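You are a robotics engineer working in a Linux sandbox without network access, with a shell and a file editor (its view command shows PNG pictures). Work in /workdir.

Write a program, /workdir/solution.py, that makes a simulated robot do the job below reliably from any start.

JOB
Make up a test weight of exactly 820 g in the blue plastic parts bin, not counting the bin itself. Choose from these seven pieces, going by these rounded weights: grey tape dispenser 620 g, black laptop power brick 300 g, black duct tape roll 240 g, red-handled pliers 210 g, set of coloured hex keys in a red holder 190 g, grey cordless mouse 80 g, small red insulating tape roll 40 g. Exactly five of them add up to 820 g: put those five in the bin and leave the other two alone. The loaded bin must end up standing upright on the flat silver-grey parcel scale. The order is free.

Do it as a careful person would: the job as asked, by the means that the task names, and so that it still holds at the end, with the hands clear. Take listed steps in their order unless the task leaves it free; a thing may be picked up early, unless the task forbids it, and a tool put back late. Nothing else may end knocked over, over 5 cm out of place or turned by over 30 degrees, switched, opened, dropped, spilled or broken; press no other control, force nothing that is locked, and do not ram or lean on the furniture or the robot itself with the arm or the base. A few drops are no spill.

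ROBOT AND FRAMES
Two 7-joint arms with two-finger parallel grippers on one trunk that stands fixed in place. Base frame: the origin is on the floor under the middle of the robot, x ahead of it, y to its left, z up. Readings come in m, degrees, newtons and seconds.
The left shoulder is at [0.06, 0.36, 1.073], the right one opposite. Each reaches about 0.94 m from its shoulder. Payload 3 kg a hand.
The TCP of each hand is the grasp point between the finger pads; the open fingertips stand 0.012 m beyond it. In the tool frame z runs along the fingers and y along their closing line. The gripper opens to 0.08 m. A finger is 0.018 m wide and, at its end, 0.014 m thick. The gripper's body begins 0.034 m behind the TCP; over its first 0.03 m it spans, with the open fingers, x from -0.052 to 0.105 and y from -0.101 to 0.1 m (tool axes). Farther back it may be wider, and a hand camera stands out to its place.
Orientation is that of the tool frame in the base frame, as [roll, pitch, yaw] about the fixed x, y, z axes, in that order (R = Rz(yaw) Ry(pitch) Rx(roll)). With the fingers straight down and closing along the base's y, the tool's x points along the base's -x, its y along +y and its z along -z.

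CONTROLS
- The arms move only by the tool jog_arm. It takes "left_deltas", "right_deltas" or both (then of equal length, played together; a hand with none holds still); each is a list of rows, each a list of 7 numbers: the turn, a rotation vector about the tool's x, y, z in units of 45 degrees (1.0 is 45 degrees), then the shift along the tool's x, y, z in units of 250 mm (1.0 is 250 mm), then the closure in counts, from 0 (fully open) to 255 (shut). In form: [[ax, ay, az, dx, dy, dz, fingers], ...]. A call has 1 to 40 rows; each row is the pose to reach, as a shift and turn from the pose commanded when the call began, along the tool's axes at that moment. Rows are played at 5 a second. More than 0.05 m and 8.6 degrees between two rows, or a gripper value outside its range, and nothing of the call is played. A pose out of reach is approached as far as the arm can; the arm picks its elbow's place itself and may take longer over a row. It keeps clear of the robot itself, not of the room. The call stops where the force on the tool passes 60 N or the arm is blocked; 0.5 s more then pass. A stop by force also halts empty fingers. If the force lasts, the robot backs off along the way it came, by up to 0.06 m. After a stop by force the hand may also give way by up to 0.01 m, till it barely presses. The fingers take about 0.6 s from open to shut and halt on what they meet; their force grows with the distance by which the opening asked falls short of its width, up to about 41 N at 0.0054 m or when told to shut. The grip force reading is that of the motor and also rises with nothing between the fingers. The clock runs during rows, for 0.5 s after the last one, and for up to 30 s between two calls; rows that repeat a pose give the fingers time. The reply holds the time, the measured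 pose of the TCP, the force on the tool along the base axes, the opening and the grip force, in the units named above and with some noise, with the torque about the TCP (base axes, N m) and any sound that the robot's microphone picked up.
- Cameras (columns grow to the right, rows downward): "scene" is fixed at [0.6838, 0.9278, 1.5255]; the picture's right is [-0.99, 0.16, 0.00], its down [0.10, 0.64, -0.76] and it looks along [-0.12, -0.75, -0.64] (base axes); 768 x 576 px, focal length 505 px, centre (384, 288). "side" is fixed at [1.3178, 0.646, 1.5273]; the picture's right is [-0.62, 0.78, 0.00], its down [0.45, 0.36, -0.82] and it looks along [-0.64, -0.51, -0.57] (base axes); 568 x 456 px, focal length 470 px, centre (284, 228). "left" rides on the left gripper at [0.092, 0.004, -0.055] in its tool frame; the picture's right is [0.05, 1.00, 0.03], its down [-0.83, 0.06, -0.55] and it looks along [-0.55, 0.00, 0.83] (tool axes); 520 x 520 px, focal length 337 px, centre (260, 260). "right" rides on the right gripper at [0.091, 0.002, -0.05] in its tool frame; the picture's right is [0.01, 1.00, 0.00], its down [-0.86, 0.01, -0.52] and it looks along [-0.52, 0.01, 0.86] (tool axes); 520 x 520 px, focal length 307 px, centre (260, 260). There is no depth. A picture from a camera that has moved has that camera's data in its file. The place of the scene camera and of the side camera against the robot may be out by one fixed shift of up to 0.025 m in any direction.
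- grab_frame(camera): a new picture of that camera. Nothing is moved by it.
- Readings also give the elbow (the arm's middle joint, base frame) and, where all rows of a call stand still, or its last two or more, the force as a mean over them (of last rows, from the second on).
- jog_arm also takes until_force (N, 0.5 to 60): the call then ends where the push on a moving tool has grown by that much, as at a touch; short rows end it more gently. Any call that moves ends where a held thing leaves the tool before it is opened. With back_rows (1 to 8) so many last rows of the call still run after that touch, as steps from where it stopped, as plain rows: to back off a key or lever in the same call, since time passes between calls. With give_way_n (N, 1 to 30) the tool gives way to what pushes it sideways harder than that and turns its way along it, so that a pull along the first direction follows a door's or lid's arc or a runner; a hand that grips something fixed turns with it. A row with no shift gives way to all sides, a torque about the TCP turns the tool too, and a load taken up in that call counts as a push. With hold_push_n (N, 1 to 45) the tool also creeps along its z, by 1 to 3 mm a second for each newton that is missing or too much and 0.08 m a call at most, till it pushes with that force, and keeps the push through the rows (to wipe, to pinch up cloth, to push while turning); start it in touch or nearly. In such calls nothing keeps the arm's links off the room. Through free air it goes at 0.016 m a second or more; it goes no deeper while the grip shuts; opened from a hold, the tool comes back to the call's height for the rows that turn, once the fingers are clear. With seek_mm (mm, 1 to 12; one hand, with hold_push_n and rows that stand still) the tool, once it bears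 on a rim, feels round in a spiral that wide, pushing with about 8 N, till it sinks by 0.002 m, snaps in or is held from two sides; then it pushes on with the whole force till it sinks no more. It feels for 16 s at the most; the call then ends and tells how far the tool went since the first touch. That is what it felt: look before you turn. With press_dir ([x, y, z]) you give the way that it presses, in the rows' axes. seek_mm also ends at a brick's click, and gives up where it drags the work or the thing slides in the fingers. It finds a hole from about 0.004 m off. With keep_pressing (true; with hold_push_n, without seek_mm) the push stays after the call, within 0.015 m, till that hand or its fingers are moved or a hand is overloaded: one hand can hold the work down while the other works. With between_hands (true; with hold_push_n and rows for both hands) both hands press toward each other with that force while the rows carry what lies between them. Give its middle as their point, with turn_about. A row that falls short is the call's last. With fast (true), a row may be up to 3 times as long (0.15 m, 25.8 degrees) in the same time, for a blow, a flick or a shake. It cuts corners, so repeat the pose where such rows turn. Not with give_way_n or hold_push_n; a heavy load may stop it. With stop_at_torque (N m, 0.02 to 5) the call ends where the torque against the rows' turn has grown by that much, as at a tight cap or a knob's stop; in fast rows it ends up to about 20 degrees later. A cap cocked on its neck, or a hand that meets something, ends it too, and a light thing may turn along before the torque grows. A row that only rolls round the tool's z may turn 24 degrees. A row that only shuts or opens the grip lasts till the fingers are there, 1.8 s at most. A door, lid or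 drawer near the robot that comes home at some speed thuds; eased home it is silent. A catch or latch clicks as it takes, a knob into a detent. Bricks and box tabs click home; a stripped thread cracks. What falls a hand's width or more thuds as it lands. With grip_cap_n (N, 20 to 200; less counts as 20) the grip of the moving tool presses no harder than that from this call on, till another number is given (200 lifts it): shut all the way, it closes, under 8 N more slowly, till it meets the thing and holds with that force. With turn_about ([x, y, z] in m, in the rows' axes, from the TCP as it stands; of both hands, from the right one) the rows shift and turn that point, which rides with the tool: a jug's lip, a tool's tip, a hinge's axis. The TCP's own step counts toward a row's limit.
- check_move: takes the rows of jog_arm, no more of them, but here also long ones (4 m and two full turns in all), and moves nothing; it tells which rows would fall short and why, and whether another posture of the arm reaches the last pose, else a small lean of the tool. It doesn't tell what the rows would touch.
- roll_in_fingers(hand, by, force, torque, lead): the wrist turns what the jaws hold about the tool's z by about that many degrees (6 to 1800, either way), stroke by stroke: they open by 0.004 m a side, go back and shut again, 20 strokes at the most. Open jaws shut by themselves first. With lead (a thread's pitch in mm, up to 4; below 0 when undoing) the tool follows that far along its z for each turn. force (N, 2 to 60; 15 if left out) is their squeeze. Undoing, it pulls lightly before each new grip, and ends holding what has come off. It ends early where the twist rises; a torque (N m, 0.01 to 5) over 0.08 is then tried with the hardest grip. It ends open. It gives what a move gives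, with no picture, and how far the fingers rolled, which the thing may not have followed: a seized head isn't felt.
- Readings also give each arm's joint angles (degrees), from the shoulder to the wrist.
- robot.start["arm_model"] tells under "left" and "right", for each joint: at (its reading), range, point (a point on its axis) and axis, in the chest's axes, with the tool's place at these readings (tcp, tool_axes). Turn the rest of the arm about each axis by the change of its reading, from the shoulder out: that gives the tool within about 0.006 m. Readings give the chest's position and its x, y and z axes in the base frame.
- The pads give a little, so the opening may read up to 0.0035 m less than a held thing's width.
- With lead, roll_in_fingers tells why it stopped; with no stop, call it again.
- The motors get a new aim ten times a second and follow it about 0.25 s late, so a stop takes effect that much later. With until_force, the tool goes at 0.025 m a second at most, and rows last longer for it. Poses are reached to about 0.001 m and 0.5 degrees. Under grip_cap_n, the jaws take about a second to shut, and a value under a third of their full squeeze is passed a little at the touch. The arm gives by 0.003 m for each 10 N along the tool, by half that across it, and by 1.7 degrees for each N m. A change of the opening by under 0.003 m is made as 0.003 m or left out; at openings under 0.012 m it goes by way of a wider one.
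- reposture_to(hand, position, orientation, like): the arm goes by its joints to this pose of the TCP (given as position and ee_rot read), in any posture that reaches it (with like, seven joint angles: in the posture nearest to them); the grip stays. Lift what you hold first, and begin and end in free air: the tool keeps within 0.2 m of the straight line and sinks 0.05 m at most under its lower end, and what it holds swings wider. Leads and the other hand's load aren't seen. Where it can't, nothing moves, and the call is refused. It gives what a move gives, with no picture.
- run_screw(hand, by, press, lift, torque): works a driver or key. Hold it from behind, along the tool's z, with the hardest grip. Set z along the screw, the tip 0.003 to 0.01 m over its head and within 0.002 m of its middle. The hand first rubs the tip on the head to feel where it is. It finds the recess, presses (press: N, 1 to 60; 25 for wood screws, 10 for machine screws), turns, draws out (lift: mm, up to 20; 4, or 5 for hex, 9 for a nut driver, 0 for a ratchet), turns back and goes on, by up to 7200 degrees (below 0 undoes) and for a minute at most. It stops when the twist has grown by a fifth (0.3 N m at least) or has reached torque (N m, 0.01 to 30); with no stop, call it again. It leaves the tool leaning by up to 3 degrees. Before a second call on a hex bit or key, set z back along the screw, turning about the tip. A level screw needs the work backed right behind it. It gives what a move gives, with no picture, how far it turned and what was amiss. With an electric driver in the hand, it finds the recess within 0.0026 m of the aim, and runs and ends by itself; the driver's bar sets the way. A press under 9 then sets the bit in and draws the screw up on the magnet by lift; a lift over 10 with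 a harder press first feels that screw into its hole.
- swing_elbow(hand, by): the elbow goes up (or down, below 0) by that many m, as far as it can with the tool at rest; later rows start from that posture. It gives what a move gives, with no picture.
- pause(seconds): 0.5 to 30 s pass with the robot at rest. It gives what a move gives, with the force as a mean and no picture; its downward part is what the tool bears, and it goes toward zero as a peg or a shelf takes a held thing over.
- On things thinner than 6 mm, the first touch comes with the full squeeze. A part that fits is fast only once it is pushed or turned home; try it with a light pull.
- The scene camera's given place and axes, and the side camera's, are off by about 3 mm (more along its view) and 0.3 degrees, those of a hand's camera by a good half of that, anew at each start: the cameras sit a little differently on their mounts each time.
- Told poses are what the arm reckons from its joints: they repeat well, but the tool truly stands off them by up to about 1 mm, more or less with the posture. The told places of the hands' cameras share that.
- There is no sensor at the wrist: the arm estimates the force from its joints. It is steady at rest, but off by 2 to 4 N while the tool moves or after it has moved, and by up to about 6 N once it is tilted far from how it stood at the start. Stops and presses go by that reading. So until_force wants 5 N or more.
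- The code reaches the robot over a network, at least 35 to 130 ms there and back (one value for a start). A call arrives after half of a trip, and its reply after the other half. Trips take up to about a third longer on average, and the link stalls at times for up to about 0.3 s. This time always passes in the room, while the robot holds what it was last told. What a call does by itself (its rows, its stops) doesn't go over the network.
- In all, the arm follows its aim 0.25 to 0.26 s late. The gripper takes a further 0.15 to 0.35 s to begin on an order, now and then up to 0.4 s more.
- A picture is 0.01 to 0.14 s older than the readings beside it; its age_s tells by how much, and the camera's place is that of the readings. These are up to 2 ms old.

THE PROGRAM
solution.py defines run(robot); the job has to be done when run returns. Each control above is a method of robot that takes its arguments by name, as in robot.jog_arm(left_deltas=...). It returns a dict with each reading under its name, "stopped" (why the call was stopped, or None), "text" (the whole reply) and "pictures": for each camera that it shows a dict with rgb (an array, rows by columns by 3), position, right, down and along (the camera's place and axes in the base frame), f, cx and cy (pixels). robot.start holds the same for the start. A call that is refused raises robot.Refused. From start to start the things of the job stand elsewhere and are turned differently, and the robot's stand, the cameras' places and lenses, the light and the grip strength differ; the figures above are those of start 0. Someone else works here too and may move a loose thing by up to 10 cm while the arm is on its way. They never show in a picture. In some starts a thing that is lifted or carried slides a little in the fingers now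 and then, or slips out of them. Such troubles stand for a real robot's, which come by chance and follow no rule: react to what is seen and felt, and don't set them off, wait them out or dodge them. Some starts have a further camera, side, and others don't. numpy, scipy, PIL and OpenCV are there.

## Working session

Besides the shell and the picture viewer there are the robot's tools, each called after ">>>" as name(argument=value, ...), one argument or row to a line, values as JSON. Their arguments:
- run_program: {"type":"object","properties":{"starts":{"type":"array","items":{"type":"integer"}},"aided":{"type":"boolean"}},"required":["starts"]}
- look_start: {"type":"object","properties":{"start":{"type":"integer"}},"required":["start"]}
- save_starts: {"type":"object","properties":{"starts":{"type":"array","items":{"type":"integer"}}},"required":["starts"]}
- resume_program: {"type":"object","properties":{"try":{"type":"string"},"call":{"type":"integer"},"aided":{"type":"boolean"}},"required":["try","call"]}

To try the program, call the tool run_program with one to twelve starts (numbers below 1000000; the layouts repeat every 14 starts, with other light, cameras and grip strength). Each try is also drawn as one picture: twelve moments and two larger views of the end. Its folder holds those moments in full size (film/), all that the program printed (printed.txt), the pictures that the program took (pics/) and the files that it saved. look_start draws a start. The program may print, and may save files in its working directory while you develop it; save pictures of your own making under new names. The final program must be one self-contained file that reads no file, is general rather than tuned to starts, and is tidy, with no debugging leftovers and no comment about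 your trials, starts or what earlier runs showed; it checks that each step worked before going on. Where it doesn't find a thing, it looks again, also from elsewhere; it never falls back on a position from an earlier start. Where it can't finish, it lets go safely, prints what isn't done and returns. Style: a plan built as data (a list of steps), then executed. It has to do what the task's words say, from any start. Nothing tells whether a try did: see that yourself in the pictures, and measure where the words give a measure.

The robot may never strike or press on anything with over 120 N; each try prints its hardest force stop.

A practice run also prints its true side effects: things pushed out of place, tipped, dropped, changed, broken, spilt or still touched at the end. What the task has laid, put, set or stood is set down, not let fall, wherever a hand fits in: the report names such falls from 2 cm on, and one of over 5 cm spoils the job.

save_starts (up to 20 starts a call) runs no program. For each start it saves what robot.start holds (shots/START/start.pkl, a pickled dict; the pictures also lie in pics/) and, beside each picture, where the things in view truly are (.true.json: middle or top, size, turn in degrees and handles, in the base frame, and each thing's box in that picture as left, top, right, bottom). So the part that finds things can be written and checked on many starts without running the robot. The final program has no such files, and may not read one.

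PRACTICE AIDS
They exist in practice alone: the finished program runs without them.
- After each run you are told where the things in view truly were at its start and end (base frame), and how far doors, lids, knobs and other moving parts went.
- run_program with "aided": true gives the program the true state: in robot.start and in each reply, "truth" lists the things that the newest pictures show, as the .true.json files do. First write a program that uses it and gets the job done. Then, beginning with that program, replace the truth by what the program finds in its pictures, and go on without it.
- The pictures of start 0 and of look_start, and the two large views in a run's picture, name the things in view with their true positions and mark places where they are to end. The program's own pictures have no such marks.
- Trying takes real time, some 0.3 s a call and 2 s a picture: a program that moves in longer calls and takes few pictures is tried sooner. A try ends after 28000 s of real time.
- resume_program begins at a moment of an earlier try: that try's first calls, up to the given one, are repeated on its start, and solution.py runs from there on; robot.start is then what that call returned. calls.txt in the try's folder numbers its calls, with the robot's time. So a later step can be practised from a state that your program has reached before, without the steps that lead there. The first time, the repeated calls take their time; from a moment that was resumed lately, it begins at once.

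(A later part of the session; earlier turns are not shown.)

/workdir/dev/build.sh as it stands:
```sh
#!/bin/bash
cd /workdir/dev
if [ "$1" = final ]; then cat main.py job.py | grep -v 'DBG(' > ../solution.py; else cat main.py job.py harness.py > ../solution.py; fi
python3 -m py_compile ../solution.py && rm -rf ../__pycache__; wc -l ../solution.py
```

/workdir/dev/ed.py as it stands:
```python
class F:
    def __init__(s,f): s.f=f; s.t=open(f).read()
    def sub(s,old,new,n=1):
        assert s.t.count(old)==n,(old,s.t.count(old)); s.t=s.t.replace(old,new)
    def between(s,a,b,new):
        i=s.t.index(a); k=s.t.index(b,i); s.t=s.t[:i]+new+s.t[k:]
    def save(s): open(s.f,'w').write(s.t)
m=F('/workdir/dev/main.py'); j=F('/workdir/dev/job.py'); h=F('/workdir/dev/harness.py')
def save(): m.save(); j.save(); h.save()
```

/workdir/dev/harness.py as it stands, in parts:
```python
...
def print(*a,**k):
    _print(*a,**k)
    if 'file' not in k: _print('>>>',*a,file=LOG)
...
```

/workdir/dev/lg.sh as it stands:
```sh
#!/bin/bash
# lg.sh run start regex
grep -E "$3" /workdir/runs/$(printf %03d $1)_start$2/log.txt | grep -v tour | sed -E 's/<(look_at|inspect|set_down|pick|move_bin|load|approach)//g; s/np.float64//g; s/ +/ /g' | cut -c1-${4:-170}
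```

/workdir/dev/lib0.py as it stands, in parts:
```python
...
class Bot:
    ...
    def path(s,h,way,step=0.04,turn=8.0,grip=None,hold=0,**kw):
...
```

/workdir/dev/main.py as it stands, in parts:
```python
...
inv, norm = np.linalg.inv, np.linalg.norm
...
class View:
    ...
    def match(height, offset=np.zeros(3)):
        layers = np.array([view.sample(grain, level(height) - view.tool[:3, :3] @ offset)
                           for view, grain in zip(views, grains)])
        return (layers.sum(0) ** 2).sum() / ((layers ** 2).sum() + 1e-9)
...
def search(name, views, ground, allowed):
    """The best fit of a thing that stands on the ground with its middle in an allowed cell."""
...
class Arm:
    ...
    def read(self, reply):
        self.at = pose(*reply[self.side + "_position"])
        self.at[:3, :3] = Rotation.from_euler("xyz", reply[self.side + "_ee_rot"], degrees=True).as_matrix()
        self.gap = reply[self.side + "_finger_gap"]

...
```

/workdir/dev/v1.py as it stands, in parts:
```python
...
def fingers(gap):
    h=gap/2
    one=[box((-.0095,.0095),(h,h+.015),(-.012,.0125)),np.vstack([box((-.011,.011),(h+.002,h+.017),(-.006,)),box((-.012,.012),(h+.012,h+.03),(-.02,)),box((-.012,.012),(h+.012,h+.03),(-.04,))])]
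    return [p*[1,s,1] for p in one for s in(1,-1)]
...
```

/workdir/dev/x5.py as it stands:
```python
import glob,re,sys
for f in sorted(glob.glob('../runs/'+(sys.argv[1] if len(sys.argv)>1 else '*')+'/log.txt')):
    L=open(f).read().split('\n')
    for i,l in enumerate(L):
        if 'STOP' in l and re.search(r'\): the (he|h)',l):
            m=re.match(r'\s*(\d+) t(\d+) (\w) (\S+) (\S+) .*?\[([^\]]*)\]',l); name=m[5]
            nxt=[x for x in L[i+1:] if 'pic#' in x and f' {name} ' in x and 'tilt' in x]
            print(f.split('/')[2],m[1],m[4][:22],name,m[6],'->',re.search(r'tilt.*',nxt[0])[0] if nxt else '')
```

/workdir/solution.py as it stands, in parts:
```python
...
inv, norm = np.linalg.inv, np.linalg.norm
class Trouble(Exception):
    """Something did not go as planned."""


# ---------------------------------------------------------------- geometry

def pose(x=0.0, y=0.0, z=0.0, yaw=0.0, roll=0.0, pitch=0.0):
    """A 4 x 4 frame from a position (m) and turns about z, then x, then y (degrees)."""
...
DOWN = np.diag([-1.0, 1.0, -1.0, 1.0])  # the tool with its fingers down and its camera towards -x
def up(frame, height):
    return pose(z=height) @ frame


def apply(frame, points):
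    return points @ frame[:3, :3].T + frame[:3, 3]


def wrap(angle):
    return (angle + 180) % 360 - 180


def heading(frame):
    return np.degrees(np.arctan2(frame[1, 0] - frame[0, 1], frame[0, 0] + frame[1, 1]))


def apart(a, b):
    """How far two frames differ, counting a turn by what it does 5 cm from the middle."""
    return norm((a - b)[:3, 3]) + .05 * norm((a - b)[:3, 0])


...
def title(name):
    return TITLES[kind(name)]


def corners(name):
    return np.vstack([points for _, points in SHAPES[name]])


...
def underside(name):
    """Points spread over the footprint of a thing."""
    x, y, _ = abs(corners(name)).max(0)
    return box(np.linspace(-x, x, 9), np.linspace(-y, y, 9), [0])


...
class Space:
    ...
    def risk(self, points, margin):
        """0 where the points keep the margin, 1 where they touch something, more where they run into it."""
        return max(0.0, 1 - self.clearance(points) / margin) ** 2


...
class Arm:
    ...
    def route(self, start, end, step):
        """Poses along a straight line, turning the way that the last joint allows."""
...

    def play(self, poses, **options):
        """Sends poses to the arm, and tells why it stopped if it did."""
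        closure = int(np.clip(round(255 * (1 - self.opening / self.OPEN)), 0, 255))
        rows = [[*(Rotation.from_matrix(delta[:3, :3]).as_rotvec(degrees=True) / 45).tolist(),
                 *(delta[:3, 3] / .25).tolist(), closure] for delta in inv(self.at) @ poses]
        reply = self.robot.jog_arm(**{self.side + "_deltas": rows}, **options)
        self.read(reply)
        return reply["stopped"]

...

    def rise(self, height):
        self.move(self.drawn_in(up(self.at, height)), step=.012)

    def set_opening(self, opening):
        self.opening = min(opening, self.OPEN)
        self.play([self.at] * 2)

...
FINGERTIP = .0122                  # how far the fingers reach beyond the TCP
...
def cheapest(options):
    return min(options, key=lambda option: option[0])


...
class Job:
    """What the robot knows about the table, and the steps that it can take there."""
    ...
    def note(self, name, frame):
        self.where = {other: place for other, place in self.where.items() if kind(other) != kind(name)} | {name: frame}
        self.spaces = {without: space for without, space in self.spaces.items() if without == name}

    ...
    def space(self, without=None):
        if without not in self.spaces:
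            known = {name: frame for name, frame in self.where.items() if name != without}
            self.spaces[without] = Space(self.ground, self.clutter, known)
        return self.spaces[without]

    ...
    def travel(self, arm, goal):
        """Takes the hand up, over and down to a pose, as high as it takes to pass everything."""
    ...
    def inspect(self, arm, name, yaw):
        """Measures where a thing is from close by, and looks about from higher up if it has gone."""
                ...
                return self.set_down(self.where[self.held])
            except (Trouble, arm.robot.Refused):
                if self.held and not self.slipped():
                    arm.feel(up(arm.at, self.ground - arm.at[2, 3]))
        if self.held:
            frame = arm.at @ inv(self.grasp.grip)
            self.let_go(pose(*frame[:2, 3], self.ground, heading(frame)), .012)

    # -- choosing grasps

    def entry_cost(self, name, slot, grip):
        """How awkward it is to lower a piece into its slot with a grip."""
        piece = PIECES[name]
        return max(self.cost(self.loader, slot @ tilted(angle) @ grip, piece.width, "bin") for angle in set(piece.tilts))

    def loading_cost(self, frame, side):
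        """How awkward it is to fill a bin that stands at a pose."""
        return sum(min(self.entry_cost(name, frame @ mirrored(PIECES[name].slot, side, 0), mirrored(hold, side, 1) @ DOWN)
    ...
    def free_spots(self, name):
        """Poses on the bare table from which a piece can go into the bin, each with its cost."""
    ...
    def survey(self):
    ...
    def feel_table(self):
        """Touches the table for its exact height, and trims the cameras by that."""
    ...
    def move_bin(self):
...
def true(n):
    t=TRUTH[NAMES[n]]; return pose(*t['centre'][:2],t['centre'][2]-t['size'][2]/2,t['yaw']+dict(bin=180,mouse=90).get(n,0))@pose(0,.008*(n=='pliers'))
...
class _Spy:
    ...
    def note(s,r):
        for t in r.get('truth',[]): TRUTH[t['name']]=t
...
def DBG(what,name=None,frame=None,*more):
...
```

>>> run_program(
  starts=[0,9,13,1,6,8],
  aided=true,
)

```text
start 0: the program ran to its end; ended at 1577 s after 786 calls; force stops 0; side effects: pliers was dropped, not set down; pliers was let fall 15 cm into its place; picture: runs/016_start0/film.png
truly, at the start (base frame, m): laptop power brick middle [0.651, 0.528, 0.797], turned 94.0 degrees; parts bin middle [0.704, -0.151, 0.846], turned 113.0 degrees; hex key set middle [0.692, 0.223, 0.798], turned 176.0 degrees; pliers middle [0.731, 0.37, 0.791], turned 67.0 degrees; cordless mouse middle [0.82, 0.118, 0.802], turned 42.0 degrees; insulating tape middle [0.681, 0.091, 0.793], turned -102.0 degrees; parcel scale middle [0.827, -0.428, 0.793], turned -172.0 degrees
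truly, at the end (base frame, m): laptop power brick middle [0.799, -0.459, 0.819], turned 120.0 degrees; parts bin middle [0.807, -0.454, 0.864], turned 119.0 degrees; hex key set middle [0.862, -0.43, 0.82], turned 119.0 degrees; pliers middle [0.684, -0.039, 0.791], turned -36.0 degrees; cordless mouse middle [0.789, -0.465, 0.851], turned 22.0 degrees; insulating tape middle [0.876, -0.452, 0.843], turned -126.0 degrees; parcel scale middle [0.827, -0.428, 0.793], turned -172.0 degrees; light switch rocker middle [0.074, -0.713, 1.196], turned to 7.0 degrees (shut -7.0, open 7.0)
truly, parts that move: light switch rocker turns from -7 (shut) to 7 (open) degrees: 7 at the start, 7 to 7 on the way, 7 at the end; sixteen amp breaker lever turns from -35 (shut) to 35 (open) degrees: -35 at the start, -35 to -35 on the way, -35 at the end; parcel scale tare button slides from 0 (shut) to 2 (open) mm: -0 at the start, -0 to 1.1 on the way, -0 at the end
Trying to stand the bin on the scale: the right arm stopped short (forced drop): the held thing).
Trying to stand the bin on the scale: the parts bin cannot be reached.
Trying to put the power brick in the bin: the left arm stopped short (forced drop): the held thing).
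Trying to put the mouse in the bin: the left arm stopped short (forced drop): the held thing).
Trying to put the mouse in the bin: the right arm stopped short (forced drop): the held thing).
Trying to put the mouse in the bin: the right arm stopped short (stopped in row 11 (right hand): the held thing left the tool; the commanded pose is now the measured one).
Trying to put the mouse in the bin: the right arm stopped short (stopped in row 9 (right hand): the held thing left the tool; the commanded pose is now the measured one).
Trying to put the pliers in the bin: the left arm stopped short (stopped in row 4 (left hand): the held thing left the tool; the commanded pose is now the measured one).
Trying to put the pliers in the bin: the right arm stopped short (stopped in row 7 (right hand): the held thing left the tool; the commanded pose is now the measured one).
Trying to put the pliers in the bin: the right arm stopped short (stopped in row 13 (right hand): the held thing left the tool; the commanded pose is now the measured one).
Trying to put the pliers in the bin: the pliers did not go down into the bin.
Trying to put the pliers in the bin: the right arm stopped short (stopped in row 12 (right hand): the held thing left the tool; the commanded pose is now the measured one).
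Not done: put the pliers in the bin.

start 9: the program ran to its end; ended at 1615 s after 774 calls; force stops 0; side effects: red tape was dropped, not set down; insulating tape was let fall 16 cm into its place; picture: runs/016_start9/film.png
truly, at the start (base frame, m): laptop power brick middle [0.73, 0.466, 0.785], turned 12.0 degrees; parts bin middle [0.7, -0.162, 0.834], turned -169.0 degrees; hex key set middle [0.819, 0.099, 0.786], turned 162.0 degrees; pliers middle [0.775, 0.34, 0.779], turned -113.0 degrees; cordless mouse middle [0.655, 0.148, 0.79], turned 133.0 degrees; insulating tape middle [0.606, 0.018, 0.781], turned 66.0 degrees; parcel scale middle [0.733, -0.445, 0.781], turned 102.0 degrees; parcel scale tare button middle [0.805, -0.374, 0.791], slid to -0.0 (shut 0.0, open 0.002)
truly, at the end (base frame, m): laptop power brick middle [0.722, -0.454, 0.807], turned -169.0 degrees; parts bin middle [0.721, -0.448, 0.852], turned -168.0 degrees; hex key set middle [0.702, -0.389, 0.808], turned 11.0 degrees; pliers middle [0.751, -0.477, 0.832], turned -97.0 degrees; cordless mouse middle [0.715, -0.434, 0.839], turned -74.0 degrees; insulating tape middle [0.653, -0.319, 0.803], turned 11.0 degrees; parcel scale middle [0.733, -0.445, 0.781], turned 102.0 degrees; mug middle [0.636, 0.62, 0.819], turned 102.0 degrees
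truly, parts that move: parcel scale tare button slides from 0 (shut) to 2 (open) mm: -0 at the start, -0 to -0 on the way, -0 at the end; sixteen amp breaker lever turns from -35 (shut) to 35 (open) degrees: -35 at the start, -35 to -35 on the way, -35 at the end
Trying to put the power brick in the bin: the right arm stopped short (forced drop): the held thing).
Trying to put the power brick in the bin: the right arm stopped short (forced drop): the held thing).
Trying to put the hex keys in the bin: the hand met something on its way down to the hex keys.
Trying to put the hex keys in the bin: the left arm stopped short (forced drop): the held thing).
Trying to put the mouse in the bin: the right arm stopped short (forced drop): the held thing).
Trying to put the insulating tape in the bin: the right arm stopped short (forced drop): the held thing).
Trying to put the insulating tape in the bin: the insulating tape cannot be made out.
Trying to put the insulating tape in the bin: the insulating tape cannot be made out.
Trying to put the insulating tape in the bin: the insulating tape cannot be made out.
Trying to put the insulating tape in the bin: the insulating tape cannot be made out.
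Trying to put the pliers in the bin: the left arm stopped short (forced drop): the held thing).
Trying to put the pliers in the bin: the left arm stopped short (stopped in row 11 (left hand): the held thing left the tool; the commanded pose is now the measured one).
Trying to put the pliers in the bin: the right arm stopped short (forced drop): the held thing).
Not done: put the insulating tape in the bin.

start 13: the program ran to its end; ended at 1561 s after 757 calls; force stops 1, the hardest at 60 N; side effects: none; picture: runs/016_start13/film.png
truly, at the start (base frame, m): laptop power brick middle [0.675, 0.425, 0.79], turned 53.0 degrees; parts bin middle [0.639, -0.143, 0.838], turned -151.0 degrees; hex key set middle [0.705, 0.15, 0.79], turned -99.0 degrees; pliers middle [0.721, 0.272, 0.784], turned 8.0 degrees; cordless mouse middle [0.785, 0.08, 0.794], turned -47.0 degrees; insulating tape middle [0.596, 0.104, 0.785], turned -110.0 degrees; parcel scale middle [0.607, -0.444, 0.785], turned -104.0 degrees
truly, at the end (base frame, m): laptop power brick middle [0.616, -0.453, 0.812], turned 166.0 degrees; parts bin middle [0.62, -0.444, 0.856], turned 165.0 degrees; hex key set middle [0.627, -0.384, 0.812], turned 165.0 degrees; pliers middle [0.611, -0.471, 0.839], turned -108.0 degrees; cordless mouse middle [0.613, -0.409, 0.842], turned -83.0 degrees; insulating tape middle [0.603, -0.356, 0.835], turned 158.0 degrees; parcel scale middle [0.607, -0.444, 0.785], turned -104.0 degrees; parcel scale tare button middle [0.51, -0.477, 0.795], slid to -0.0 (shut 0.0, open 0.002)
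truly, parts that move: parcel scale tare button slides from 0 (shut) to 2 (open) mm: -0 at the start, -0 to 1 on the way, -0 at the end; sixteen amp breaker lever turns from -35 (shut) to 35 (open) degrees: -35 at the start, -35 to -35 on the way, -35 at the end
Trying to stand the bin on the scale: the right arm stopped short (forced drop): the held thing).
Trying to put the power brick in the bin: the left arm stopped short (forced drop): the held thing).
Trying to put the power brick in the bin: the power brick did not come down freely.
Trying to put the hex keys in the bin: the left arm stopped short (forced drop): the held thing).
Trying to put the hex keys in the bin: the left arm stopped short (forced drop): the held thing).
Trying to put the mouse in the bin: the left arm stopped short (stopped in row 8 (left hand): the held thing left the tool; the commanded pose is now the measured one).
Trying to put the mouse in the bin: the right arm stopped short (forced drop): the held thing).
Trying to put the mouse in the bin: the mouse cannot be found in the same place twice.
Trying to put the pliers in the bin: the left arm stopped short (stopped in row 4 (left hand): the held thing left the tool; the commanded pose is now the measured one).
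Trying to put the pliers in the bin: the left arm stopped short (stopped in row 9 (left hand): the held thing left the tool; the commanded pose is now the measured one).
Trying to put the pliers in the bin: the left arm stopped short (forced drop): the held thing).
The bin stands on the scale with the five pieces in it.

start 1: the program ran to its end; ended at 1475 s after 738 calls; force stops 0; side effects: red tape on the floor; pliers was dropped, not set down; pliers was let fall 23 cm into its place; picture: runs/016_start1/film.png
truly, at the start (base frame, m): laptop power brick middle [0.769, 0.183, 0.8], turned -157.0 degrees; parts bin middle [0.673, -0.136, 0.849], turned 104.0 degrees; hex key set middle [0.648, 0.246, 0.8], turned 29.0 degrees; pliers middle [0.662, 0.326, 0.794], turned 8.0 degrees; cordless mouse middle [0.686, 0.59, 0.804], turned -20.0 degrees; insulating tape middle [0.624, 0.095, 0.796], turned 70.0 degrees; parcel scale middle [0.775, -0.369, 0.795], turned -136.0 degrees; lid middle [0.541, 0.439, 0.996], turned -81.0 degrees; water bottle middle [0.541, 0.439, 0.893], turned -81.0 degrees; sixteen amp breaker lever middle [0.757, 0.464, 0.87], turned to -35.0 degrees (shut -35.0, open 35.0); sixteen amp breaker middle [0.76, 0.473, 0.833], turned 70.0 degrees
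truly, at the end (base frame, m): laptop power brick middle [0.777, -0.382, 0.822], turned 134.0 degrees; parts bin middle [0.783, -0.378, 0.867], turned 135.0 degrees; hex key set middle [0.831, -0.339, 0.822], turned -45.0 degrees; pliers middle [0.757, -0.246, 0.811], turned -127.0 degrees; cordless mouse middle [0.78, -0.387, 0.854], turned 45.0 degrees; insulating tape middle [0.151, -0.307, 0.037], turned -119.0 degrees; parcel scale middle [0.775, -0.369, 0.795], turned -136.0 degrees; lid middle [0.541, 0.439, 0.996], turned -81.0 degrees; water bottle middle [0.541, 0.439, 0.893], turned -81.0 degrees; mug middle [0.538, 0.746, 0.834], turned 144.0 degrees; sixteen amp breaker lever middle [0.757, 0.464, 0.87], turned to -35.0 degrees (shut -35.0, open 35.0)
truly, parts that move: sixteen amp breaker lever turns from -35 (shut) to 35 (open) degrees: -35 at the start, -35 to -35 on the way, -35 at the end; parcel scale tare button slides from 0 (shut) to 2 (open) mm: -0 at the start, -0 to 1.1 on the way, -0 at the end
Trying to stand the bin on the scale: the right arm stopped short (forced drop): the held thing).
Trying to put the power brick in the bin: the right arm stopped short (forced drop): the held thing).
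Trying to put the hex keys in the bin: the left arm stopped short (forced drop): the held thing).
Trying to put the hex keys in the bin: the right arm stopped short (forced drop): the held thing).
Trying to put the insulating tape in the bin: the insulating tape cannot be made out.
Trying to put the insulating tape in the bin: the insulating tape cannot be made out.
Trying to put the insulating tape in the bin: the insulating tape cannot be made out.
Trying to put the insulating tape in the bin: the insulating tape cannot be made out.
Trying to put the insulating tape in the bin: the insulating tape cannot be made out.
Trying to put the pliers in the bin: the right arm stopped short (forced drop): the held thing).
Trying to put the pliers in the bin: the pliers cannot be made out.
Trying to put the pliers in the bin: the pliers cannot be made out.
Trying to put the pliers in the bin: the pliers cannot be made out.
Trying to put the pliers in the bin: the pliers cannot be made out.
Not done: put the insulating tape in the bin; put the pliers in the bin.

start 6: the program ran to its end; ended at 527 s after 240 calls; force stops 0; side effects: parts bin was let fall 3 cm into its place; picture: runs/016_start6/film.png
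truly, at the start (base frame, m): laptop power brick middle [0.732, 0.145, 0.784], turned -161.0 degrees; parts bin middle [0.644, -0.085, 0.833], turned 113.0 degrees; hex key set middle [0.666, 0.413, 0.785], turned 26.0 degrees; pliers middle [0.692, 0.337, 0.778], turned 4.0 degrees; cordless mouse middle [0.695, 0.243, 0.789], turned 93.0 degrees; insulating tape middle [0.563, 0.161, 0.78], turned 153.0 degrees; parcel scale middle [0.672, -0.416, 0.78], turned 117.0 degrees; mug middle [0.658, 0.566, 0.818], turned 111.0 degrees
truly, at the end (base frame, m): laptop power brick middle [0.732, 0.145, 0.784], turned -161.0 degrees; parts bin middle [0.637, -0.237, 0.843], turned 88.0 degrees; hex key set middle [0.666, 0.413, 0.785], turned 26.0 degrees; pliers middle [0.692, 0.337, 0.778], turned 4.0 degrees; cordless mouse middle [0.695, 0.243, 0.789], turned 93.0 degrees; insulating tape middle [0.563, 0.161, 0.78], turned 153.0 degrees; parcel scale middle [0.672, -0.416, 0.78], turned 117.0 degrees; mug middle [0.658, 0.566, 0.818], turned 111.0 degrees
truly, parts that move: sixteen amp breaker lever turns from -35 (shut) to 35 (open) degrees: -35 at the start, -35 to -35 on the way, -35 at the end; parcel scale tare button slides from 0 (shut) to 2 (open) mm: -0 at the start, -0 to -0 on the way, -0 at the end
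Trying to stand the bin on the scale: the right arm stopped short (forced drop): the held thing).
Trying to stand the bin on the scale: the right arm stopped short (forced drop): the held thing).
Trying to stand the bin on the scale: the parts bin cannot be made out.
Trying to stand the bin on the scale: the parts bin cannot be made out.
Trying to stand the bin on the scale: the parts bin cannot be made out.
Not done: stand the bin on the scale; put the power brick in the bin; put the hex keys in the bin; put the mouse in the bin; put the insulating tape in the bin; put the pliers in the bin.

start 8: the program ran to its end; ended at 1582 s after 779 calls; force stops 0; side effects: pliers was dropped, not set down; red tape was dropped, not set down; laptop power brick was let fall 5 cm into its place; pliers was let fall 10 cm into its place; cordless mouse was let fall 3 cm into its place; insulating tape was let fall 14 cm into its place; picture: runs/016_start8/film.png
truly, at the start (base frame, m): laptop power brick middle [0.719, 0.417, 0.784], turned -56.0 degrees; parts bin middle [0.675, -0.214, 0.833], turned -89.0 degrees; hex key set middle [0.682, 0.201, 0.784], turned -146.0 degrees; pliers middle [0.713, 0.314, 0.778], turned -16.0 degrees; cordless mouse middle [0.759, -0.025, 0.788], turned -126.0 degrees; insulating tape middle [0.603, 0.012, 0.78], turned -162.0 degrees; parcel scale middle [0.748, -0.448, 0.779], turned 0.0 degrees
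truly, at the end (base frame, m): laptop power brick middle [0.687, 0.202, 0.812], turned -42.0 degrees; parts bin middle [0.745, -0.437, 0.851], turned 91.0 degrees; hex key set middle [0.683, 0.199, 0.784], turned -143.0 degrees; pliers middle [0.721, 0.306, 0.778], turned -33.0 degrees; cordless mouse middle [0.736, -0.445, 0.81], turned 180.0 degrees; insulating tape middle [0.833, -0.436, 0.824], turned -109.0 degrees; parcel scale middle [0.748, -0.448, 0.779], turned 0.0 degrees; light bulb box middle [0.635, 0.636, 0.829], turned 28.0 degrees
truly, parts that move: sixteen amp breaker lever turns from -35 (shut) to 35 (open) degrees: -35 at the start, -35 to -35 on the way, -35 at the end; parcel scale tare button slides from 0 (shut) to 2 (open) mm: -0 at the start, -0 to -0 on the way, -0 at the end
Trying to put the power brick in the bin: the left arm stopped short (forced drop): the held thing).
Trying to put the power brick in the bin: the power brick cannot be found in the same place twice.
Trying to put the power brick in the bin: the power brick cannot be found in the same place twice.
Trying to put the power brick in the bin: the power brick cannot be made out.
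Trying to put the power brick in the bin: the power brick cannot be made out.
Trying to put the hex keys in the bin: the hex keys cannot be made out.
Trying to put the hex keys in the bin: the hex keys cannot be made out.
Trying to put the hex keys in the bin: the hex keys cannot be made out.
Trying to put the hex keys in the bin: the hex keys cannot be made out.
Trying to put the hex keys in the bin: the hex keys cannot be made out.
Trying to put the mouse in the bin: the right arm stopped short (forced drop): the held thing).
Trying to put the insulating tape in the bin: the right arm stopped short (forced drop): the held thing).
Trying to put the pliers in the bin: the hand met something on its way down to the pliers.
Trying to put the pliers in the bin: the hand met something on its way down to the pliers.
Trying to put the pliers in the bin: the hand met something on its way down to the pliers.
Trying to put the pliers in the bin: the hand met something on its way down to the pliers.
Trying to put the pliers in the bin: the left arm stopped short (forced drop): the held thing).
Not done: put the power brick in the bin; put the hex keys in the bin; put the pliers in the bin.
```

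```bash
cd /workdir/dev && python3 x5.py '016*' | cut -c1-130; ./lg.sh 16 0 'pliers|>>>' 175 | grep -vE 'survey|look_at|hover|approach|inspect' | tail -62
```

```text
016_start0 57 travel<set_down<move_b bin 752.7, -332.0, 948.1 -> tilt 1 at [0.799, -0.409, 0.865] 122.0
016_start0 192 travel<set_down<load brick 666.3, 214.1, 858.1 -> tilt 14 at [0.649, 0.163, 0.814] 94.0
016_start0 317 travel<set_down<load mouse 800.9, 78.0, 841.4 -> tilt 0 at [0.801, 0.079, 0.802] 41.0
016_start0 383 travel<load mouse 674.6, -108.0, 979.6 -> tilt 0 at [0.674, -0.084, 0.802] -2.0
016_start0 433 travel<load mouse 734.1, -269.5, 985.0 -> tilt 0 at [0.719, -0.217, 0.802] 17.0
016_start0 480 travel<load mouse 752.1, -320.5, 984.7 -> tilt 0 at [0.718, -0.278, 0.802] 15.0
016_start0 564 travel<set_down<load pliers 724.0, 371.0, 921.0 -> tilt 1 at [0.719, 0.376, 0.791] 63.0
016_start0 628 lift<load pliers 656.1, 35.9, 863.6 -> tilt 1 at [0.669, -0.013, 0.791] -60.0
016_start0 672 lift<load pliers 681.3, -19.9, 919.1 -> tilt 1 at [0.691, -0.032, 0.791] -39.0
016_start0 735 travel<set_down<recove pliers 702.5, -36.8, 1007.4 -> tilt 1 at [0.677, -0.036, 0.791] -32.0
016_start0 782 lift<load pliers 680.7, -32.6, 912.5 -> 
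016_start1 55 travel<set_down<move_b bin 722.6, -292.1, 949.3 -> tilt 1 at [0.784, -0.352, 0.868] 132.0
016_start1 174 travel<load brick 681.3, -96.7, 932.8 -> tilt 0 at [0.677, -0.061, 0.8] 92.0
016_start1 242 travel<set_down<load keys 664.4, 99.4, 863.2 -> tilt 0 at [0.657, 0.095, 0.8] -64.0
016_start1 294 travel<load keys 731.7, -84.2, 992.7 -> tilt 0 at [0.712, -0.057, 0.8] -62.0
016_start1 571 travel<load pliers 722.6, -234.9, 1104.8 -> tilt 165 at [0.757, -0.246, 0.811] -127.0
016_start13 52 travel<set_down<move_b bin 689.9, -431.8, 941.6 -> tilt 1 at [0.596, -0.405, 0.857] 162.0
016_start13 151 travel<set_down<load brick 663.0, 229.3, 851.2 -> tilt 8 at [0.652, 0.221, 0.799] 48.0
016_start13 206 travel<set_down<recove brick 629.5, 194.8, 860.4 -> tilt 9 at [0.644, 0.216, 0.798] 29.0
016_start13 295 travel<set_down<load keys 687.6, 107.3, 831.8 -> tilt 0 at [0.704, 0.088, 0.79] -80.0
016_start13 344 travel<set_down<load keys 661.1, 13.5, 853.5 -> tilt 0 at [0.7, -0.003, 0.79] -74.0
016_start13 410 travel<set_down<load mouse 751.0, 54.2, 890.2 -> tilt 0 at [0.76, 0.058, 0.794] -73.0
016_start13 459 travel<load mouse 766.4, 61.6, 977.2 -> tilt 163 at [0.769, 0.044, 0.79] 101.0
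016_start13 600 lift<load pliers 716.3, 279.4, 821.0 -> tilt 1 at [0.721, 0.272, 0.784] 8.0
016_start13 649 travel<set_down<load pliers 685.8, 130.6, 831.1 -> tilt 1 at [0.694, 0.169, 0.784] -21.0
016_start13 698 travel<set_down<load pliers 664.9, 27.0, 831.0 -> tilt 1 at [0.65, 0.014, 0.784] -59.0
016_start6 50 travel<set_down<move_b bin 649.7, -239.6, 973.4 -> tilt 0 at [0.645, -0.136, 0.833] 98.0
016_start6 99 travel<set_down<move_b bin 638.3, -276.0, 933.7 -> tilt 6 at [0.637, -0.237, 0.843] 88.0
016_start8 113 travel<set_down<load brick 706.0, 211.6, 867.6 -> tilt 0 at [0.687, 0.202, 0.812] -41.0
016_start8 481 travel<load mouse 744.4, -320.2, 971.7 -> tilt 0 at [0.835, -0.126, 0.788] -66.0
016_start8 551 travel<load tape 764.0, -373.2, 969.7 -> 
016_start8 775 travel<set_down<load pliers 749.8, 245.4, 885.4 -> 
016_start9 115 travel<load brick 673.4, -261.2, 978.8 -> tilt 0 at [0.695, -0.246, 0.785] -142.0
016_start9 169 travel<set_down<load brick 697.6, -161.8, 889.1 -> tilt 0 at [0.719, -0.213, 0.785] -119.0
016_start9 288 travel<set_down<load keys 732.9, 38.2, 928.6 -> tilt 0 at [0.834, 0.174, 0.815] 163.0 STALE
016_start9 354 travel<load mouse 692.2, -241.7, 972.7 -> tilt 0 at [0.705, -0.183, 0.79] -52.0
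016_start9 420 travel<load tape 663.7, -324.9, 971.7 -> tilt 90 at [0.653, -0.319, 0.803] 11.0
016_start9 599 travel<set_down<load pliers 680.5, -19.0, 1020.9 -> tilt 1 at [0.787, -0.051, 0.779] 122.0
016_start9 646 travel<set_down<load pliers 679.7, -18.9, 829.2 -> tilt 1 at [0.684, -0.052, 0.779] 95.0
016_start9 695 travel<load pliers 705.7, -293.5, 1088.8 -> tilt 179 at [0.782, -0.256, 0.779] -25.0
615 t1232 l set_down pliers [677.5, 3.8, 798.8] F [1.7, -1.1, 0.6] gap 0.05 40.8 STOP stopped in row 13 (left hand): the force
616 t1234 l let_go pliers [677.5, 3.8, 798.8] F [2.0, -0.9, 0.6] gap 0.062 0.1 
617 t1235 l let_go pliers [677.1, 4.6, 843.8] F [-0.8, -0.4, 1.2] gap 0.062 0.0 
618 t1241 l travel<travel pliers [431.2, 501.1, 1147.5] F [3.2, -0.4, 2.0] gap 0.062 0.1 
619 t1242 l travel<travel pliers [431.3, 501.1, 1147.5] F [3.1, -0.4, 2.0] gap 0.062 0.0 
620 t1244 l travel<travel pliers [429.9, 500.0, 1150.4] F [2.8, 0.0, 0.9] gap 0.062 0.1 
621 t1250 r travel pliers [653.1, 46.4, 940.8] F [-0.4, 2.2, 1.5] gap 0.0796 0.1 
 ## grasp pliers 0.001 right [-0.066 0. 0.016] [180. 0. 30.] 0.07 None
623 t1252 r travel pliers [646.1, 54.2, 858.9] F [-0.2, 1.6, 1.1] gap 0.0696 0.1 
625 t1256 r pick pliers [645.3, 54.1, 800.2] F [-0.8, 0.8, 0.7] gap 0.0696 0.0 
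626 t1258 r pick pliers [645.2, 54.0, 800.2] F [-0.6, 1.0, 0.7] gap 0.054 41.2 
627 pic#235 r pick pliers true in tool [-52.8, 6.6, -41.1] yaw -178 tilt 1 at [0.672, -0.007, 0.791] -59.0
628 t1260 r lift pliers [656.1, 35.9, 863.6] F [0.8, 0.7, 0.2] gap 0.0 31.5 STOP stopped in row 7 (right hand): the held 
>>> Trying to put the pliers in the bin: the right arm stopped short (stopped in row 7 (right hand): the held thing left the tool; the commanded pose is now the measured one).
629 t1261 r let_go<recover pliers [656.2, 36.0, 864.0] F [0.8, 0.5, -0.1] gap 0.012 0.0 
630 t1263 r let_go<recover pliers [656.7, 35.7, 908.4] F [0.1, 1.9, -0.3] gap 0.012 0.1 
665 t1335 r travel pliers [649.1, 37.7, 940.1] F [-0.3, 2.1, 0.4] gap 0.08 0.0 
 ## grasp pliers 0.001 right [-0.066 0. 0.016] [180. 0. 30.] 0.07 None
667 t1338 r travel pliers [640.5, 47.6, 859.4] F [-0.2, 1.7, 0.5] gap 0.07 0.0 
669 t1341 r pick pliers [641.0, 47.2, 799.8] F [-0.8, 2.1, 1.9] gap 0.07 0.0 
670 t1343 r pick pliers [640.9, 47.1, 799.6] F [-1.0, 2.0, 2.0] gap 0.054 40.6 
671 pic#253 r pick pliers true in tool [-53.3, 6.7, -40.7] yaw -179 tilt 1 at [0.668, -0.014, 0.791] -59.0
672 t1346 r lift pliers [681.3, -19.9, 919.1] F [0.5, 1.9, 0.4] gap 0.044 0.1 STOP stopped in row 13 (right hand): the held
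>>> Trying to put the pliers in the bin: the right arm stopped short (stopped in row 13 (right hand): the held thing left the tool; the commanded pose is now the measured one)
673 t1347 r recover pliers [681.5, -20.1, 949.1] F [1.6, 1.4, -0.7] gap 0.0 31.8 
674 t1349 r travel<recover pliers [680.1, -20.5, 958.5] F [1.7, 0.7, 0.9] gap 0.0 31.8 
675 pic#254 r set_down<recover pliers true in tool [-84.7, -4.3, -145.3] yaw -159 tilt 1 at [0.691, -0.032, 0.791] -39.0
676 t1357 r set_down<recover pliers [651.1, 29.8, 864.7] F [1.4, 0.9, 1.5] gap 0.0 31.8 
677 t1363 r set_down<recover pliers [641.8, 47.6, 806.4] F [1.3, 2.4, 1.5] gap 0.0 31.4 STOP stopped in row 26 (right hand): the forc
678 t1364 r let_go<recover pliers [641.7, 47.7, 806.4] F [1.3, 2.3, 0.4] gap 0.012 0.0 
679 t1366 r let_go<recover pliers [641.4, 47.7, 851.2] F [-0.4, 2.2, -1.5] gap 0.012 0.0 
717 t1443 r travel pliers [654.5, 8.8, 940.1] F [0.9, 3.3, 0.7] gap 0.08 0.0 
 ## grasp pliers 0.013 right [-0.066 0. 0.016] [180. 0. 30.] 0.07 None
719 t1446 r travel pliers [644.4, 16.8, 859.5] F [0.8, 2.1, 1.8] gap 0.07 0.1 
721 t1449 r pick pliers [644.6, 16.2, 799.1] F [0.0, 1.3, 2.1] gap 0.07 0.1 
722 t1451 r pick pliers [644.6, 16.2, 799.2] F [0.3, 1.4, 2.2] gap 0.054 40.1 
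723 pic#272 r pick pliers true in tool [-54.9, 5.7, -41.0] yaw -179 tilt 1 at [0.692, -0.033, 0.791] -40.0
724 t1454 r lift pliers [703.3, -35.3, 919.1] F [1.0, 1.0, -1.7] gap 0.054 40.8 
725 t1455 r lift pliers [702.7, -35.4, 948.9] F [1.9, 0.1, -2.0] gap 0.054 40.6 
726 pic#273 r lift pliers true in tool [-55.3, 6.2, -41.6] yaw -180 tilt 54 at [0.723, -0.062, 0.888] -41.0
727 t1461 r travel pliers [780.4, -468.9, 1100.4] F [1.2, 1.7, -1.9] gap 0.054 40.8 
728 t1462 r travel pliers [780.4, -468.7, 1100.4] F [1.3, 1.7, -1.9] gap 0.054 40.2 
729 t1463 r travel pliers [782.2, -468.2, 1101.5] F [0.8, 0.2, -2.7] gap 0.054 40.9 
730 pic#274 r load pliers true in tool [-54.9, 8.0, -41.2] yaw -179 tilt 54 at [0.75, -0.477, 1.041] -150.0
731 t1466 r load pliers [782.7, -467.7, 1054.9] F [1.7, 3.6, 0.2] gap 0.054 40.7 STOP stopped in row 12 (right hand): the forc
 ## short pliers 0.148
>>> Trying to put the pliers in the bin: the pliers did not go down into the bin.
732 t1468 r recover pliers [781.9, -468.0, 1084.1] F [0.9, 0.6, -2.8] gap 0.054 40.6 
735 t1476 r travel<recover pliers [702.5, -36.8, 1007.4] F [0.8, 1.0, -0.2] gap 0.0 32.0 STOP forced drop): the held thing
736 t1477 r let_go<recover pliers [702.5, -36.6, 1007.2] F [0.5, 0.7, -0.3] gap 0.012 0.1 
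737 t1479 r let_go<recover pliers [702.4, -37.5, 1052.4] F [1.0, 1.0, -0.4] gap 0.012 0.1 
775 t1555 r travel pliers [635.1, -1.1, 941.1] F [-0.4, 1.5, 3.1] gap 0.08 0.0 
 ## grasp pliers 0.02 right [-0.066 0. 0.016] [180. 0. 30.] 0.07 None
777 t1558 r travel pliers [622.3, 3.7, 860.0] F [-0.1, 2.1, 0.9] gap 0.07 0.1 
779 t1561 r pick pliers [623.9, 4.8, 799.3] F [-0.2, 1.9, 1.9] gap 0.07 0.1 
780 t1563 r pick pliers [623.9, 4.8, 799.4] F [-0.7, 1.4, 3.0] gap 0.054 40.7 
781 pic#292 r pick pliers true in tool [-53.4, 6.7, -40.8] yaw -179 tilt 1 at [0.677, -0.036, 0.791] -31.0
782 t1566 r lift pliers [680.7, -32.6, 912.5] F [0.0, 1.5, 0.7] gap 0.0 31.6 STOP stopped in row 12 (right hand): the held
>>> Trying to put the pliers in the bin: the right arm stopped short (stopped in row 12 (right hand): the held thing left the tool; the commanded pose is now the measured one)
783 t1567 r let_go<recover pliers [680.5, -32.5, 912.4] F [-0.5, 1.3, 0.5] gap 0.012 0.0 
784 t1569 r let_go<recover pliers [680.5, -32.8, 957.8] F [0.6, 2.1, -0.8] gap 0.012 0.1 
>>> Not done: put the pliers in the bin.
```

```bash
cd /workdir/dev && cat > x8.py <<'E'
import glob,re,sys,numpy as np
for f in sorted(glob.glob('../runs/'+sys.argv[1]+'/log.txt')):
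    L=open(f).read().split('\n'); out=[]; ref=None; t=0
    for l in L:
        m=re.match(r'\s*\d+ t(\d+) ',l)
        if m: t=int(m[1])
        m=re.search(r'pic#\d+ (\w) (\w+)\S* (.*?) true in tool \[([^\]]*)\] yaw (\S+) tilt (\d+)',l)
        if m and 'STALE' not in l:
            p=np.array(eval(m[4]))
            if m[2]=='pick': ref=p; t0=t; out.append(m[3][:2])
            elif m[2] in('lift','set_down','load','put_in') and ref is not None:
                d=np.linalg.norm(p-ref)
                if d>2.6: out[-1]+='~%s'%np.round(p-ref).astype(int).tolist(); ref=p
        if 'STOP' in l and re.search(r'\): the (he|h)',l) and out: out[-1]+='(F)' if 'forced' in l else '!%d'%(t-t0); ref=None
    if any('!' in o or '~' in o for o in out): print(f.split('/')[2][1:].replace('start',''),' '.join(out).replace(', ',','))
E
python3 x8.py '01[1-6]*'
```

```text
12_41 bi~[-1,-1,-2]
13_0 bi bi br br br br ke ke ke ke!4
13_4 bi bi!3
14_0 bi~[0,-1,-30]!2 bi br br ke ke ta!3 ta!43 mo mo
14_2 bi~[-1,-2,-2] br br ke ke ta mo mo pl pl
14_4 bi br br!4 br ke!2
14_5 bi br br!2 br!1 br ke ke ta mo mo pl!3 pl!3 pl~[1,0,-4]
14_8 bi~[-1,2,-1] br br ke ta mo pl pl
15_2 bi br br ke~[-1,-2,0] ke mo mo ta pl pl
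15_4 bi br br ke ke mo!3 mo mo ta!5 ta pl!4 pl pl!6 pl!7 pl pl
15_5 bi br br ke ke!4 mo~[-2,1,-2] mo ta pl pl
16_0 bi(F) bi br(F) br br ke ke mo(F) mo mo(F) mo!4 mo!4 mo ta pl!3 pl pl!2 pl!3 pl(F) pl!3
16_1 bi(F) bi br br(F) br ke(F) ke(F) ke mo mo pl~[-1,1,-12]~[1,1,-5] pl(F)
16_13 bi(F) bi br(F) br(F) br br ke(F) ke(F) ke mo!4 mo(F) mo ta pl!1 pl!4 pl(F) pl~[0,1,-3]
16_9 bi br br(F) br(F) br ke(F) ke mo(F) mo ta(F) pl(F) pl~[-4,0,-7]!5 pl(F) pl pl
```

```bash
cd /workdir/dev && ./lg.sh 16 1 '## survey tape|>>>' 100 | head -12; ./lg.sh 16 9 'pick.* keys|grasp keys' 170 | head -4;  ./lg.sh 16 8 'pick.* pliers|grasp pliers' 170 | head -6; ./lg.sh 16 13 'STOP.*forc|>>>' 150 | head -14; ./lg.sh 16 13 '## (inspect|hover|grasp|loaded|short) mouse|pick.* mouse' 150 | tail -22
```

```text
 ## survey tape at [0.624 0.095 0.785] 10 err [-0.4 0.4 -1.5] -60 1.699
 ## survey tape at [0.624 0.094 0.787] 0 err [ 0. -0.7 0.7] -70 1.829
>>> Trying to stand the bin on the scale: the right arm stopped short (forced drop): the held thing)
 ## survey tape at [0.624 0.094 0.787] 0 err [ 0.2 -0.7 0.7] -70 1.818
 ## survey tape at [0.624 0.094 0.787] 0 err [ 0.2 -0.7 0.7] -70 1.831
>>> Trying to put the power brick in the bin: the right arm stopped short (forced drop): the held th
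 ## survey tape at [0.624 0.094 0.787] 0 err [ 0.2 -0.7 0.7] -70 1.821
>>> Trying to put the hex keys in the bin: the left arm stopped short (forced drop): the held thing)
 ## survey tape at [0.642 0.33 0.787] 10 err [491.3 637.2 759.7] 129 0.5
>>> Trying to put the hex keys in the bin: the right arm stopped short (forced drop): the held thing
 ## survey tape at [0.642 0.33 0.787] 10 err [491.3 637.4 759.7] 129 0.497
>>> Trying to put the insulating tape in the bin: the insulating tape cannot be made out.
 ## grasp keys 0.375 left [0. 0. 0.017] [180. 0. -14.] 0.052 (array([ 0.68 , -0.096]), 90)
227 t503 l travel keys [819.4, 98.7, 848.8] F [-0.4, -0.2, -0.8] gap 0.052 0.1 
228 pic#85 l approach keys true in tool [-22.8, 77.4, -59.1] yaw -180 tilt 0 at [0.835, 0.175, 0.786] 163.0
 ## grasp keys 0.678 left [0.03 0. 0.018] [-0. 0. 28.] 0.052 (array([ 0.68 , -0.128]), -150)
 ## grasp pliers 0.432 left [-0.005 0. 0.015] [-0. 0. 0.] 0.062 (array([ 0.68 , -0.032]), -60)
596 t1229 l travel pliers [711.9, 322.5, 845.6] F [2.3, 0.1, -0.5] gap 0.0619 0.0 
597 pic#245 l approach pliers true in tool [3.2, -8.0, -67.6] yaw -0 tilt 1 at [0.713, 0.314, 0.778] -16.0
598 t1232 l pick pliers [712.7, 322.4, 790.5] F [0.6, 1.1, 1.1] gap 0.0619 0.1 STOP stopped in row 14 (left hand): the force
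 ## grasp pliers 0.417 left [-0.005 0. 0.015] [-0. 0. 0.] 0.062 (array([ 0.68 , -0.032]), -60)
642 t1316 l travel pliers [711.1, 322.4, 845.3] F [1.0, 0.0, -0.3] gap 0.0619 0.1 
 34 t86 r feel_table [816.3, -343.9, 788.5] F [2.0, -1.5, 1.2] gap 0.0199 0.1 STOP stopped in row 22 (right hand): the forc
 52 t135 r travel bin [689.9, -431.8, 941.6] F [1.6, -1.9, -0.9] gap 0.0 36.7 STOP forced drop): the held thing
>>> Trying to stand the bin on the scale: the right arm stopped short (forced drop): the held thing).
103 t235 r set_down bin [690.4, -462.6, 899.9] F [0.1, -1.3, -0.8] gap 0.003 47.0 STOP stopped in row 14 (right hand): the forc
151 t336 l travel brick [663.0, 229.3, 851.2] F [-0.3, 0.6, -0.5] gap 0.0 25.0 STOP forced drop): the held thing
>>> Trying to put the power brick in the bin: the left arm stopped short (forced drop): the held thing).
202 t441 l set_down brick [648.5, -98.9, 809.5] F [0.5, -0.8, 1.2] gap 0.054 0.1 STOP stopped in row 7 (left hand): the force 
>>> Trying to put the power brick in the bin: the power brick did not come down freely.
206 t449 l travel<recover brick [629.5, 194.8, 860.4] F [-0.3, 0.3, -0.3] gap 0.0 36.2 STOP forced drop): the held thing
257 t556 l set_down brick [647.8, -46.1, 788.8] F [-0.7, 0.5, -0.5] gap 0.0536 45.3 STOP stopped in row 15 (left hand): the force
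295 t632 l travel keys [687.6, 107.3, 831.8] F [-0.2, -1.2, 1.1] gap 0.0 36.2 STOP forced drop): the held thing
>>> Trying to put the hex keys in the bin: the left arm stopped short (forced drop): the held thing).
344 t732 l travel keys [661.1, 13.5, 853.5] F [-0.4, 0.2, 0.4] gap 0.0 36.6 STOP forced drop): the held thing
>>> Trying to put the hex keys in the bin: the left arm stopped short (forced drop): the held thing).
510 pic#192 r approach mouse true in tool [32.8, -1.6, -55.7] yaw -2 tilt 163 at [0.769, 0.044, 0.79] 101.0
 ## hover mouse at [0.767 0.044 0.776] 8 err [-2.3 0.3 4.3] 177 0.008 1.004 0.865
 ## inspect mouse at [0.771 0.043 0.776] 13 err [ 1.9 -1. 4.3] -178 1.375
 ## grasp mouse 0.061 right [ 0.008 -0. 0.018] [180. 0. 22.] 0.073 None
514 t1073 r travel mouse [778.6, 43.8, 852.7] F [0.5, -0.9, -1.4] gap 0.0731 0.0 
515 pic#194 r approach mouse true in tool [32.2, -2.7, -54.6] yaw -2 tilt 163 at [0.769, 0.044, 0.79] 101.0
 ## hover mouse at [0.767 0.045 0.776] 9 err [-2.1 0.6 4.3] 178 0.008 0.99 0.866
 ## inspect mouse at [0.771 0.043 0.776] 14 err [ 1.9 -1. 4.3] -177 1.392
 ## grasp mouse 0.061 right [ 0.008 -0. 0.018] [180. 0. 22.] 0.073 None
519 t1079 r travel mouse [778.7, 45.3, 853.6] F [1.0, -1.5, 0.2] gap 0.0731 0.1 
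520 pic#196 r approach mouse true in tool [32.9, -1.0, -55.3] yaw -3 tilt 163 at [0.769, 0.044, 0.79] 101.0
 ## hover mouse at [0.767 0.044 0.776] 8 err [-2. -0. 4.3] 177 0.009 1.016 0.896
 ## inspect mouse at [0.77 0.043 0.776] 13 err [ 0.9 -1.2 4.3] -178 1.377
 ## grasp mouse 0.08 right [ 0.008 -0. 0.018] [180. 0. 22.] 0.073 None
560 t1168 r travel mouse [777.0, 44.5, 853.2] F [0.7, -1.2, -1.2] gap 0.0731 0.1 
561 pic#213 r approach mouse true in tool [30.7, -1.2, -55.8] yaw -3 tilt 163 at [0.769, 0.044, 0.79] 101.0
 ## hover mouse at [0.767 0.044 0.776] 9 err [-1.9 0. 4.3] 178 0.007 1.004 0.903
562 t1171 r pick mouse [777.6, 44.5, 793.6] F [0.7, -2.7, 1.3] gap 0.0731 0.0 
563 t1173 r pick mouse [777.4, 44.6, 794.0] F [0.6, -2.4, -0.9] gap 0.0565 46.1 
564 pic#214 r pick mouse true in tool [7.9, -3.0, -1.2] yaw -0 tilt 163 at [0.77, 0.046, 0.79] 103.0
 ## short mouse 0.0
 ## loaded mouse at [ 0.612 -0.451 0.83 ] -14 err [4.2 2.7 8.3] -1 in bin [ -9. -13. 46.] tilt 163 1.378
```

```bash
cd /workdir/dev && python3 - <<'E'
from ed import *
m.sub('''    """Something did not go as planned."""
''','''    """Something did not go as planned."""


class Slip(Trouble):
    """What was held has left the fingers."""
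''')
m.between('    def play(self','    def rise(self','''    def path(self, goals, step):
        return [tool for pair in zip((self.at, *goals), goals) for tool in self.route(*pair, step)]

    def play(self, poses, **options):
        """Sends poses to the arm, and tells why it stopped if it did."""
        closure = int(np.clip(round(255 * (1 - self.opening / self.OPEN)), 0, 255))
        for first in range(0, len(poses), 39):
            rows = [[*(Rotation.from_matrix(delta[:3, :3]).as_rotvec(degrees=True) / 45).tolist(),
                     *(delta[:3, 3] / .25).tolist(), closure] for delta in inv(self.at) @ poses[first:first + 39]]
            reply = self.robot.jog_arm(**{self.side + "_deltas": rows + rows[-1:]}, **options)
            self.read(reply)
            if "left the tool" in (reply["stopped"] or ""):
                raise Slip("it slipped out of the fingers")
            if reply["stopped"]:
                return reply["stopped"]
        return None

    def move(self, *goals, step=.035):
        """Goes through poses in free air."""
        stopped = self.play(self.path(goals, step))
        if not stopped and apart(self.at, goals[-1]) > .002:
            stopped = self.play([self.at] * 2) or self.play(self.path(goals[-1:], .005))
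        if stopped or apart(self.at, goals[-1]) > .009:
            raise Trouble(f"the {self.side} arm stopped short ({stopped or 'out of reach'})")

    def feel(self, *goals):
        """Goes slowly through poses till it is held up twice in one place, and tells how far above the last it ended."""
        poses, touch = self.path(goals, .005), pose()
        while self.play(poses, until_force=self.TOUCH) and apart(self.at, touch) > .003:
            touch = self.at
            ahead = poses[np.argmin([apart(tool, touch) for tool in poses]):]
            poses = self.path(ahead, .005)
        return self.at[2, 3] - goals[-1][2, 3]

    def wipe(self, goal):
        """Goes to a pose while pressing down lightly."""
        self.play(self.path([goal], .006), hold_push_n=8, press_dir=(-self.at[2, :3]).tolist())

''')
m.sub('''        self.opening = min(opening, self.OPEN)
        self.play([self.at] * 2)''','''        self.opening = min(opening, self.OPEN)
        self.play([self.at])''')
j.sub('''    # -- choosing grasps
''','''    def drag(self, name):
        """Slides a piece towards open ground, with the closed fingers pressed on its top."""
        frame, target = self.where[name], self.free_spots(name)[0][1]
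        top = apply(frame, np.array([.03 * (name == "pliers"), 0, corners(name)[:, 2].max()]))
        options = []
        for bearing in np.radians(range(0, 360, 30)):
            shifts = [pose(far * np.cos(bearing), far * np.sin(bearing)) for far in (.02, .04, .06, .08)]
            base = (max(self.space(name).risk(apply(shift @ frame, underside(name)), .01) for shift in shifts)
                    + 8 * norm((shifts[-1] @ frame - target)[:2, 3]))
            for arm, yaw, pitch in itertools.product(self.arms, range(0, 360, 20), (0, 20, -20, 35, -30)):
                tool = pose(*top, yaw, pitch=pitch) @ DOWN @ pose(.009 * np.sign(-pitch), 0, -FINGERTIP)
                cost = max(self.cost(arm, tool, 0, name), self.cost(arm, shifts[-1] @ tool, 0, name))
                options.append((base + cost + abs(pitch) / 200, arm, tool, shifts[-1]))
        cost, arm, tool, shift = cheapest(options)
        DBG("drag", name, None, cost, arm.side, Rotation.from_matrix((inv(frame) @ tool @ DOWN)[:3, :3]).as_euler("ZXY", degrees=True), shift[:2, 3])
        if cost >= 100:
            raise Trouble(f"the {title(name)} cannot be reached")
        arm.opening = 0
        self.travel(arm, up(tool, .04))
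        if arm.feel(up(tool, -.015)) < .035:
            arm.wipe(shift @ arm.at)
            self.note(name, shift @ frame)
        arm.rise(.04)

    # -- choosing grasps
''')
save()
E
./build.sh; cat >> ../solution.py <<'E'

def _run(robot):
    job=Job(robot); job.survey(); job.feel_table(); job.move_bin()
    for name in ['tape','keys','mouse','pliers','brick']:
        try:
            arm=min(job.arms,key=lambda a:norm(a.shoulder-job.where[name][:3,3]))
            job.inspect(arm,name,0); a=true(name); job.drag(name); want=job.where[name]
            job.inspect(arm,name,0); print(name,'moved',np.round((true(name)-a)[:2,3],3),'wanted',np.round((want-a)[:2,3],3),'turned',round(wrap(heading(true(name))-heading(a))))
        except Trouble as e: print(name,e)
E
```

```text
1273 ../solution.py
```

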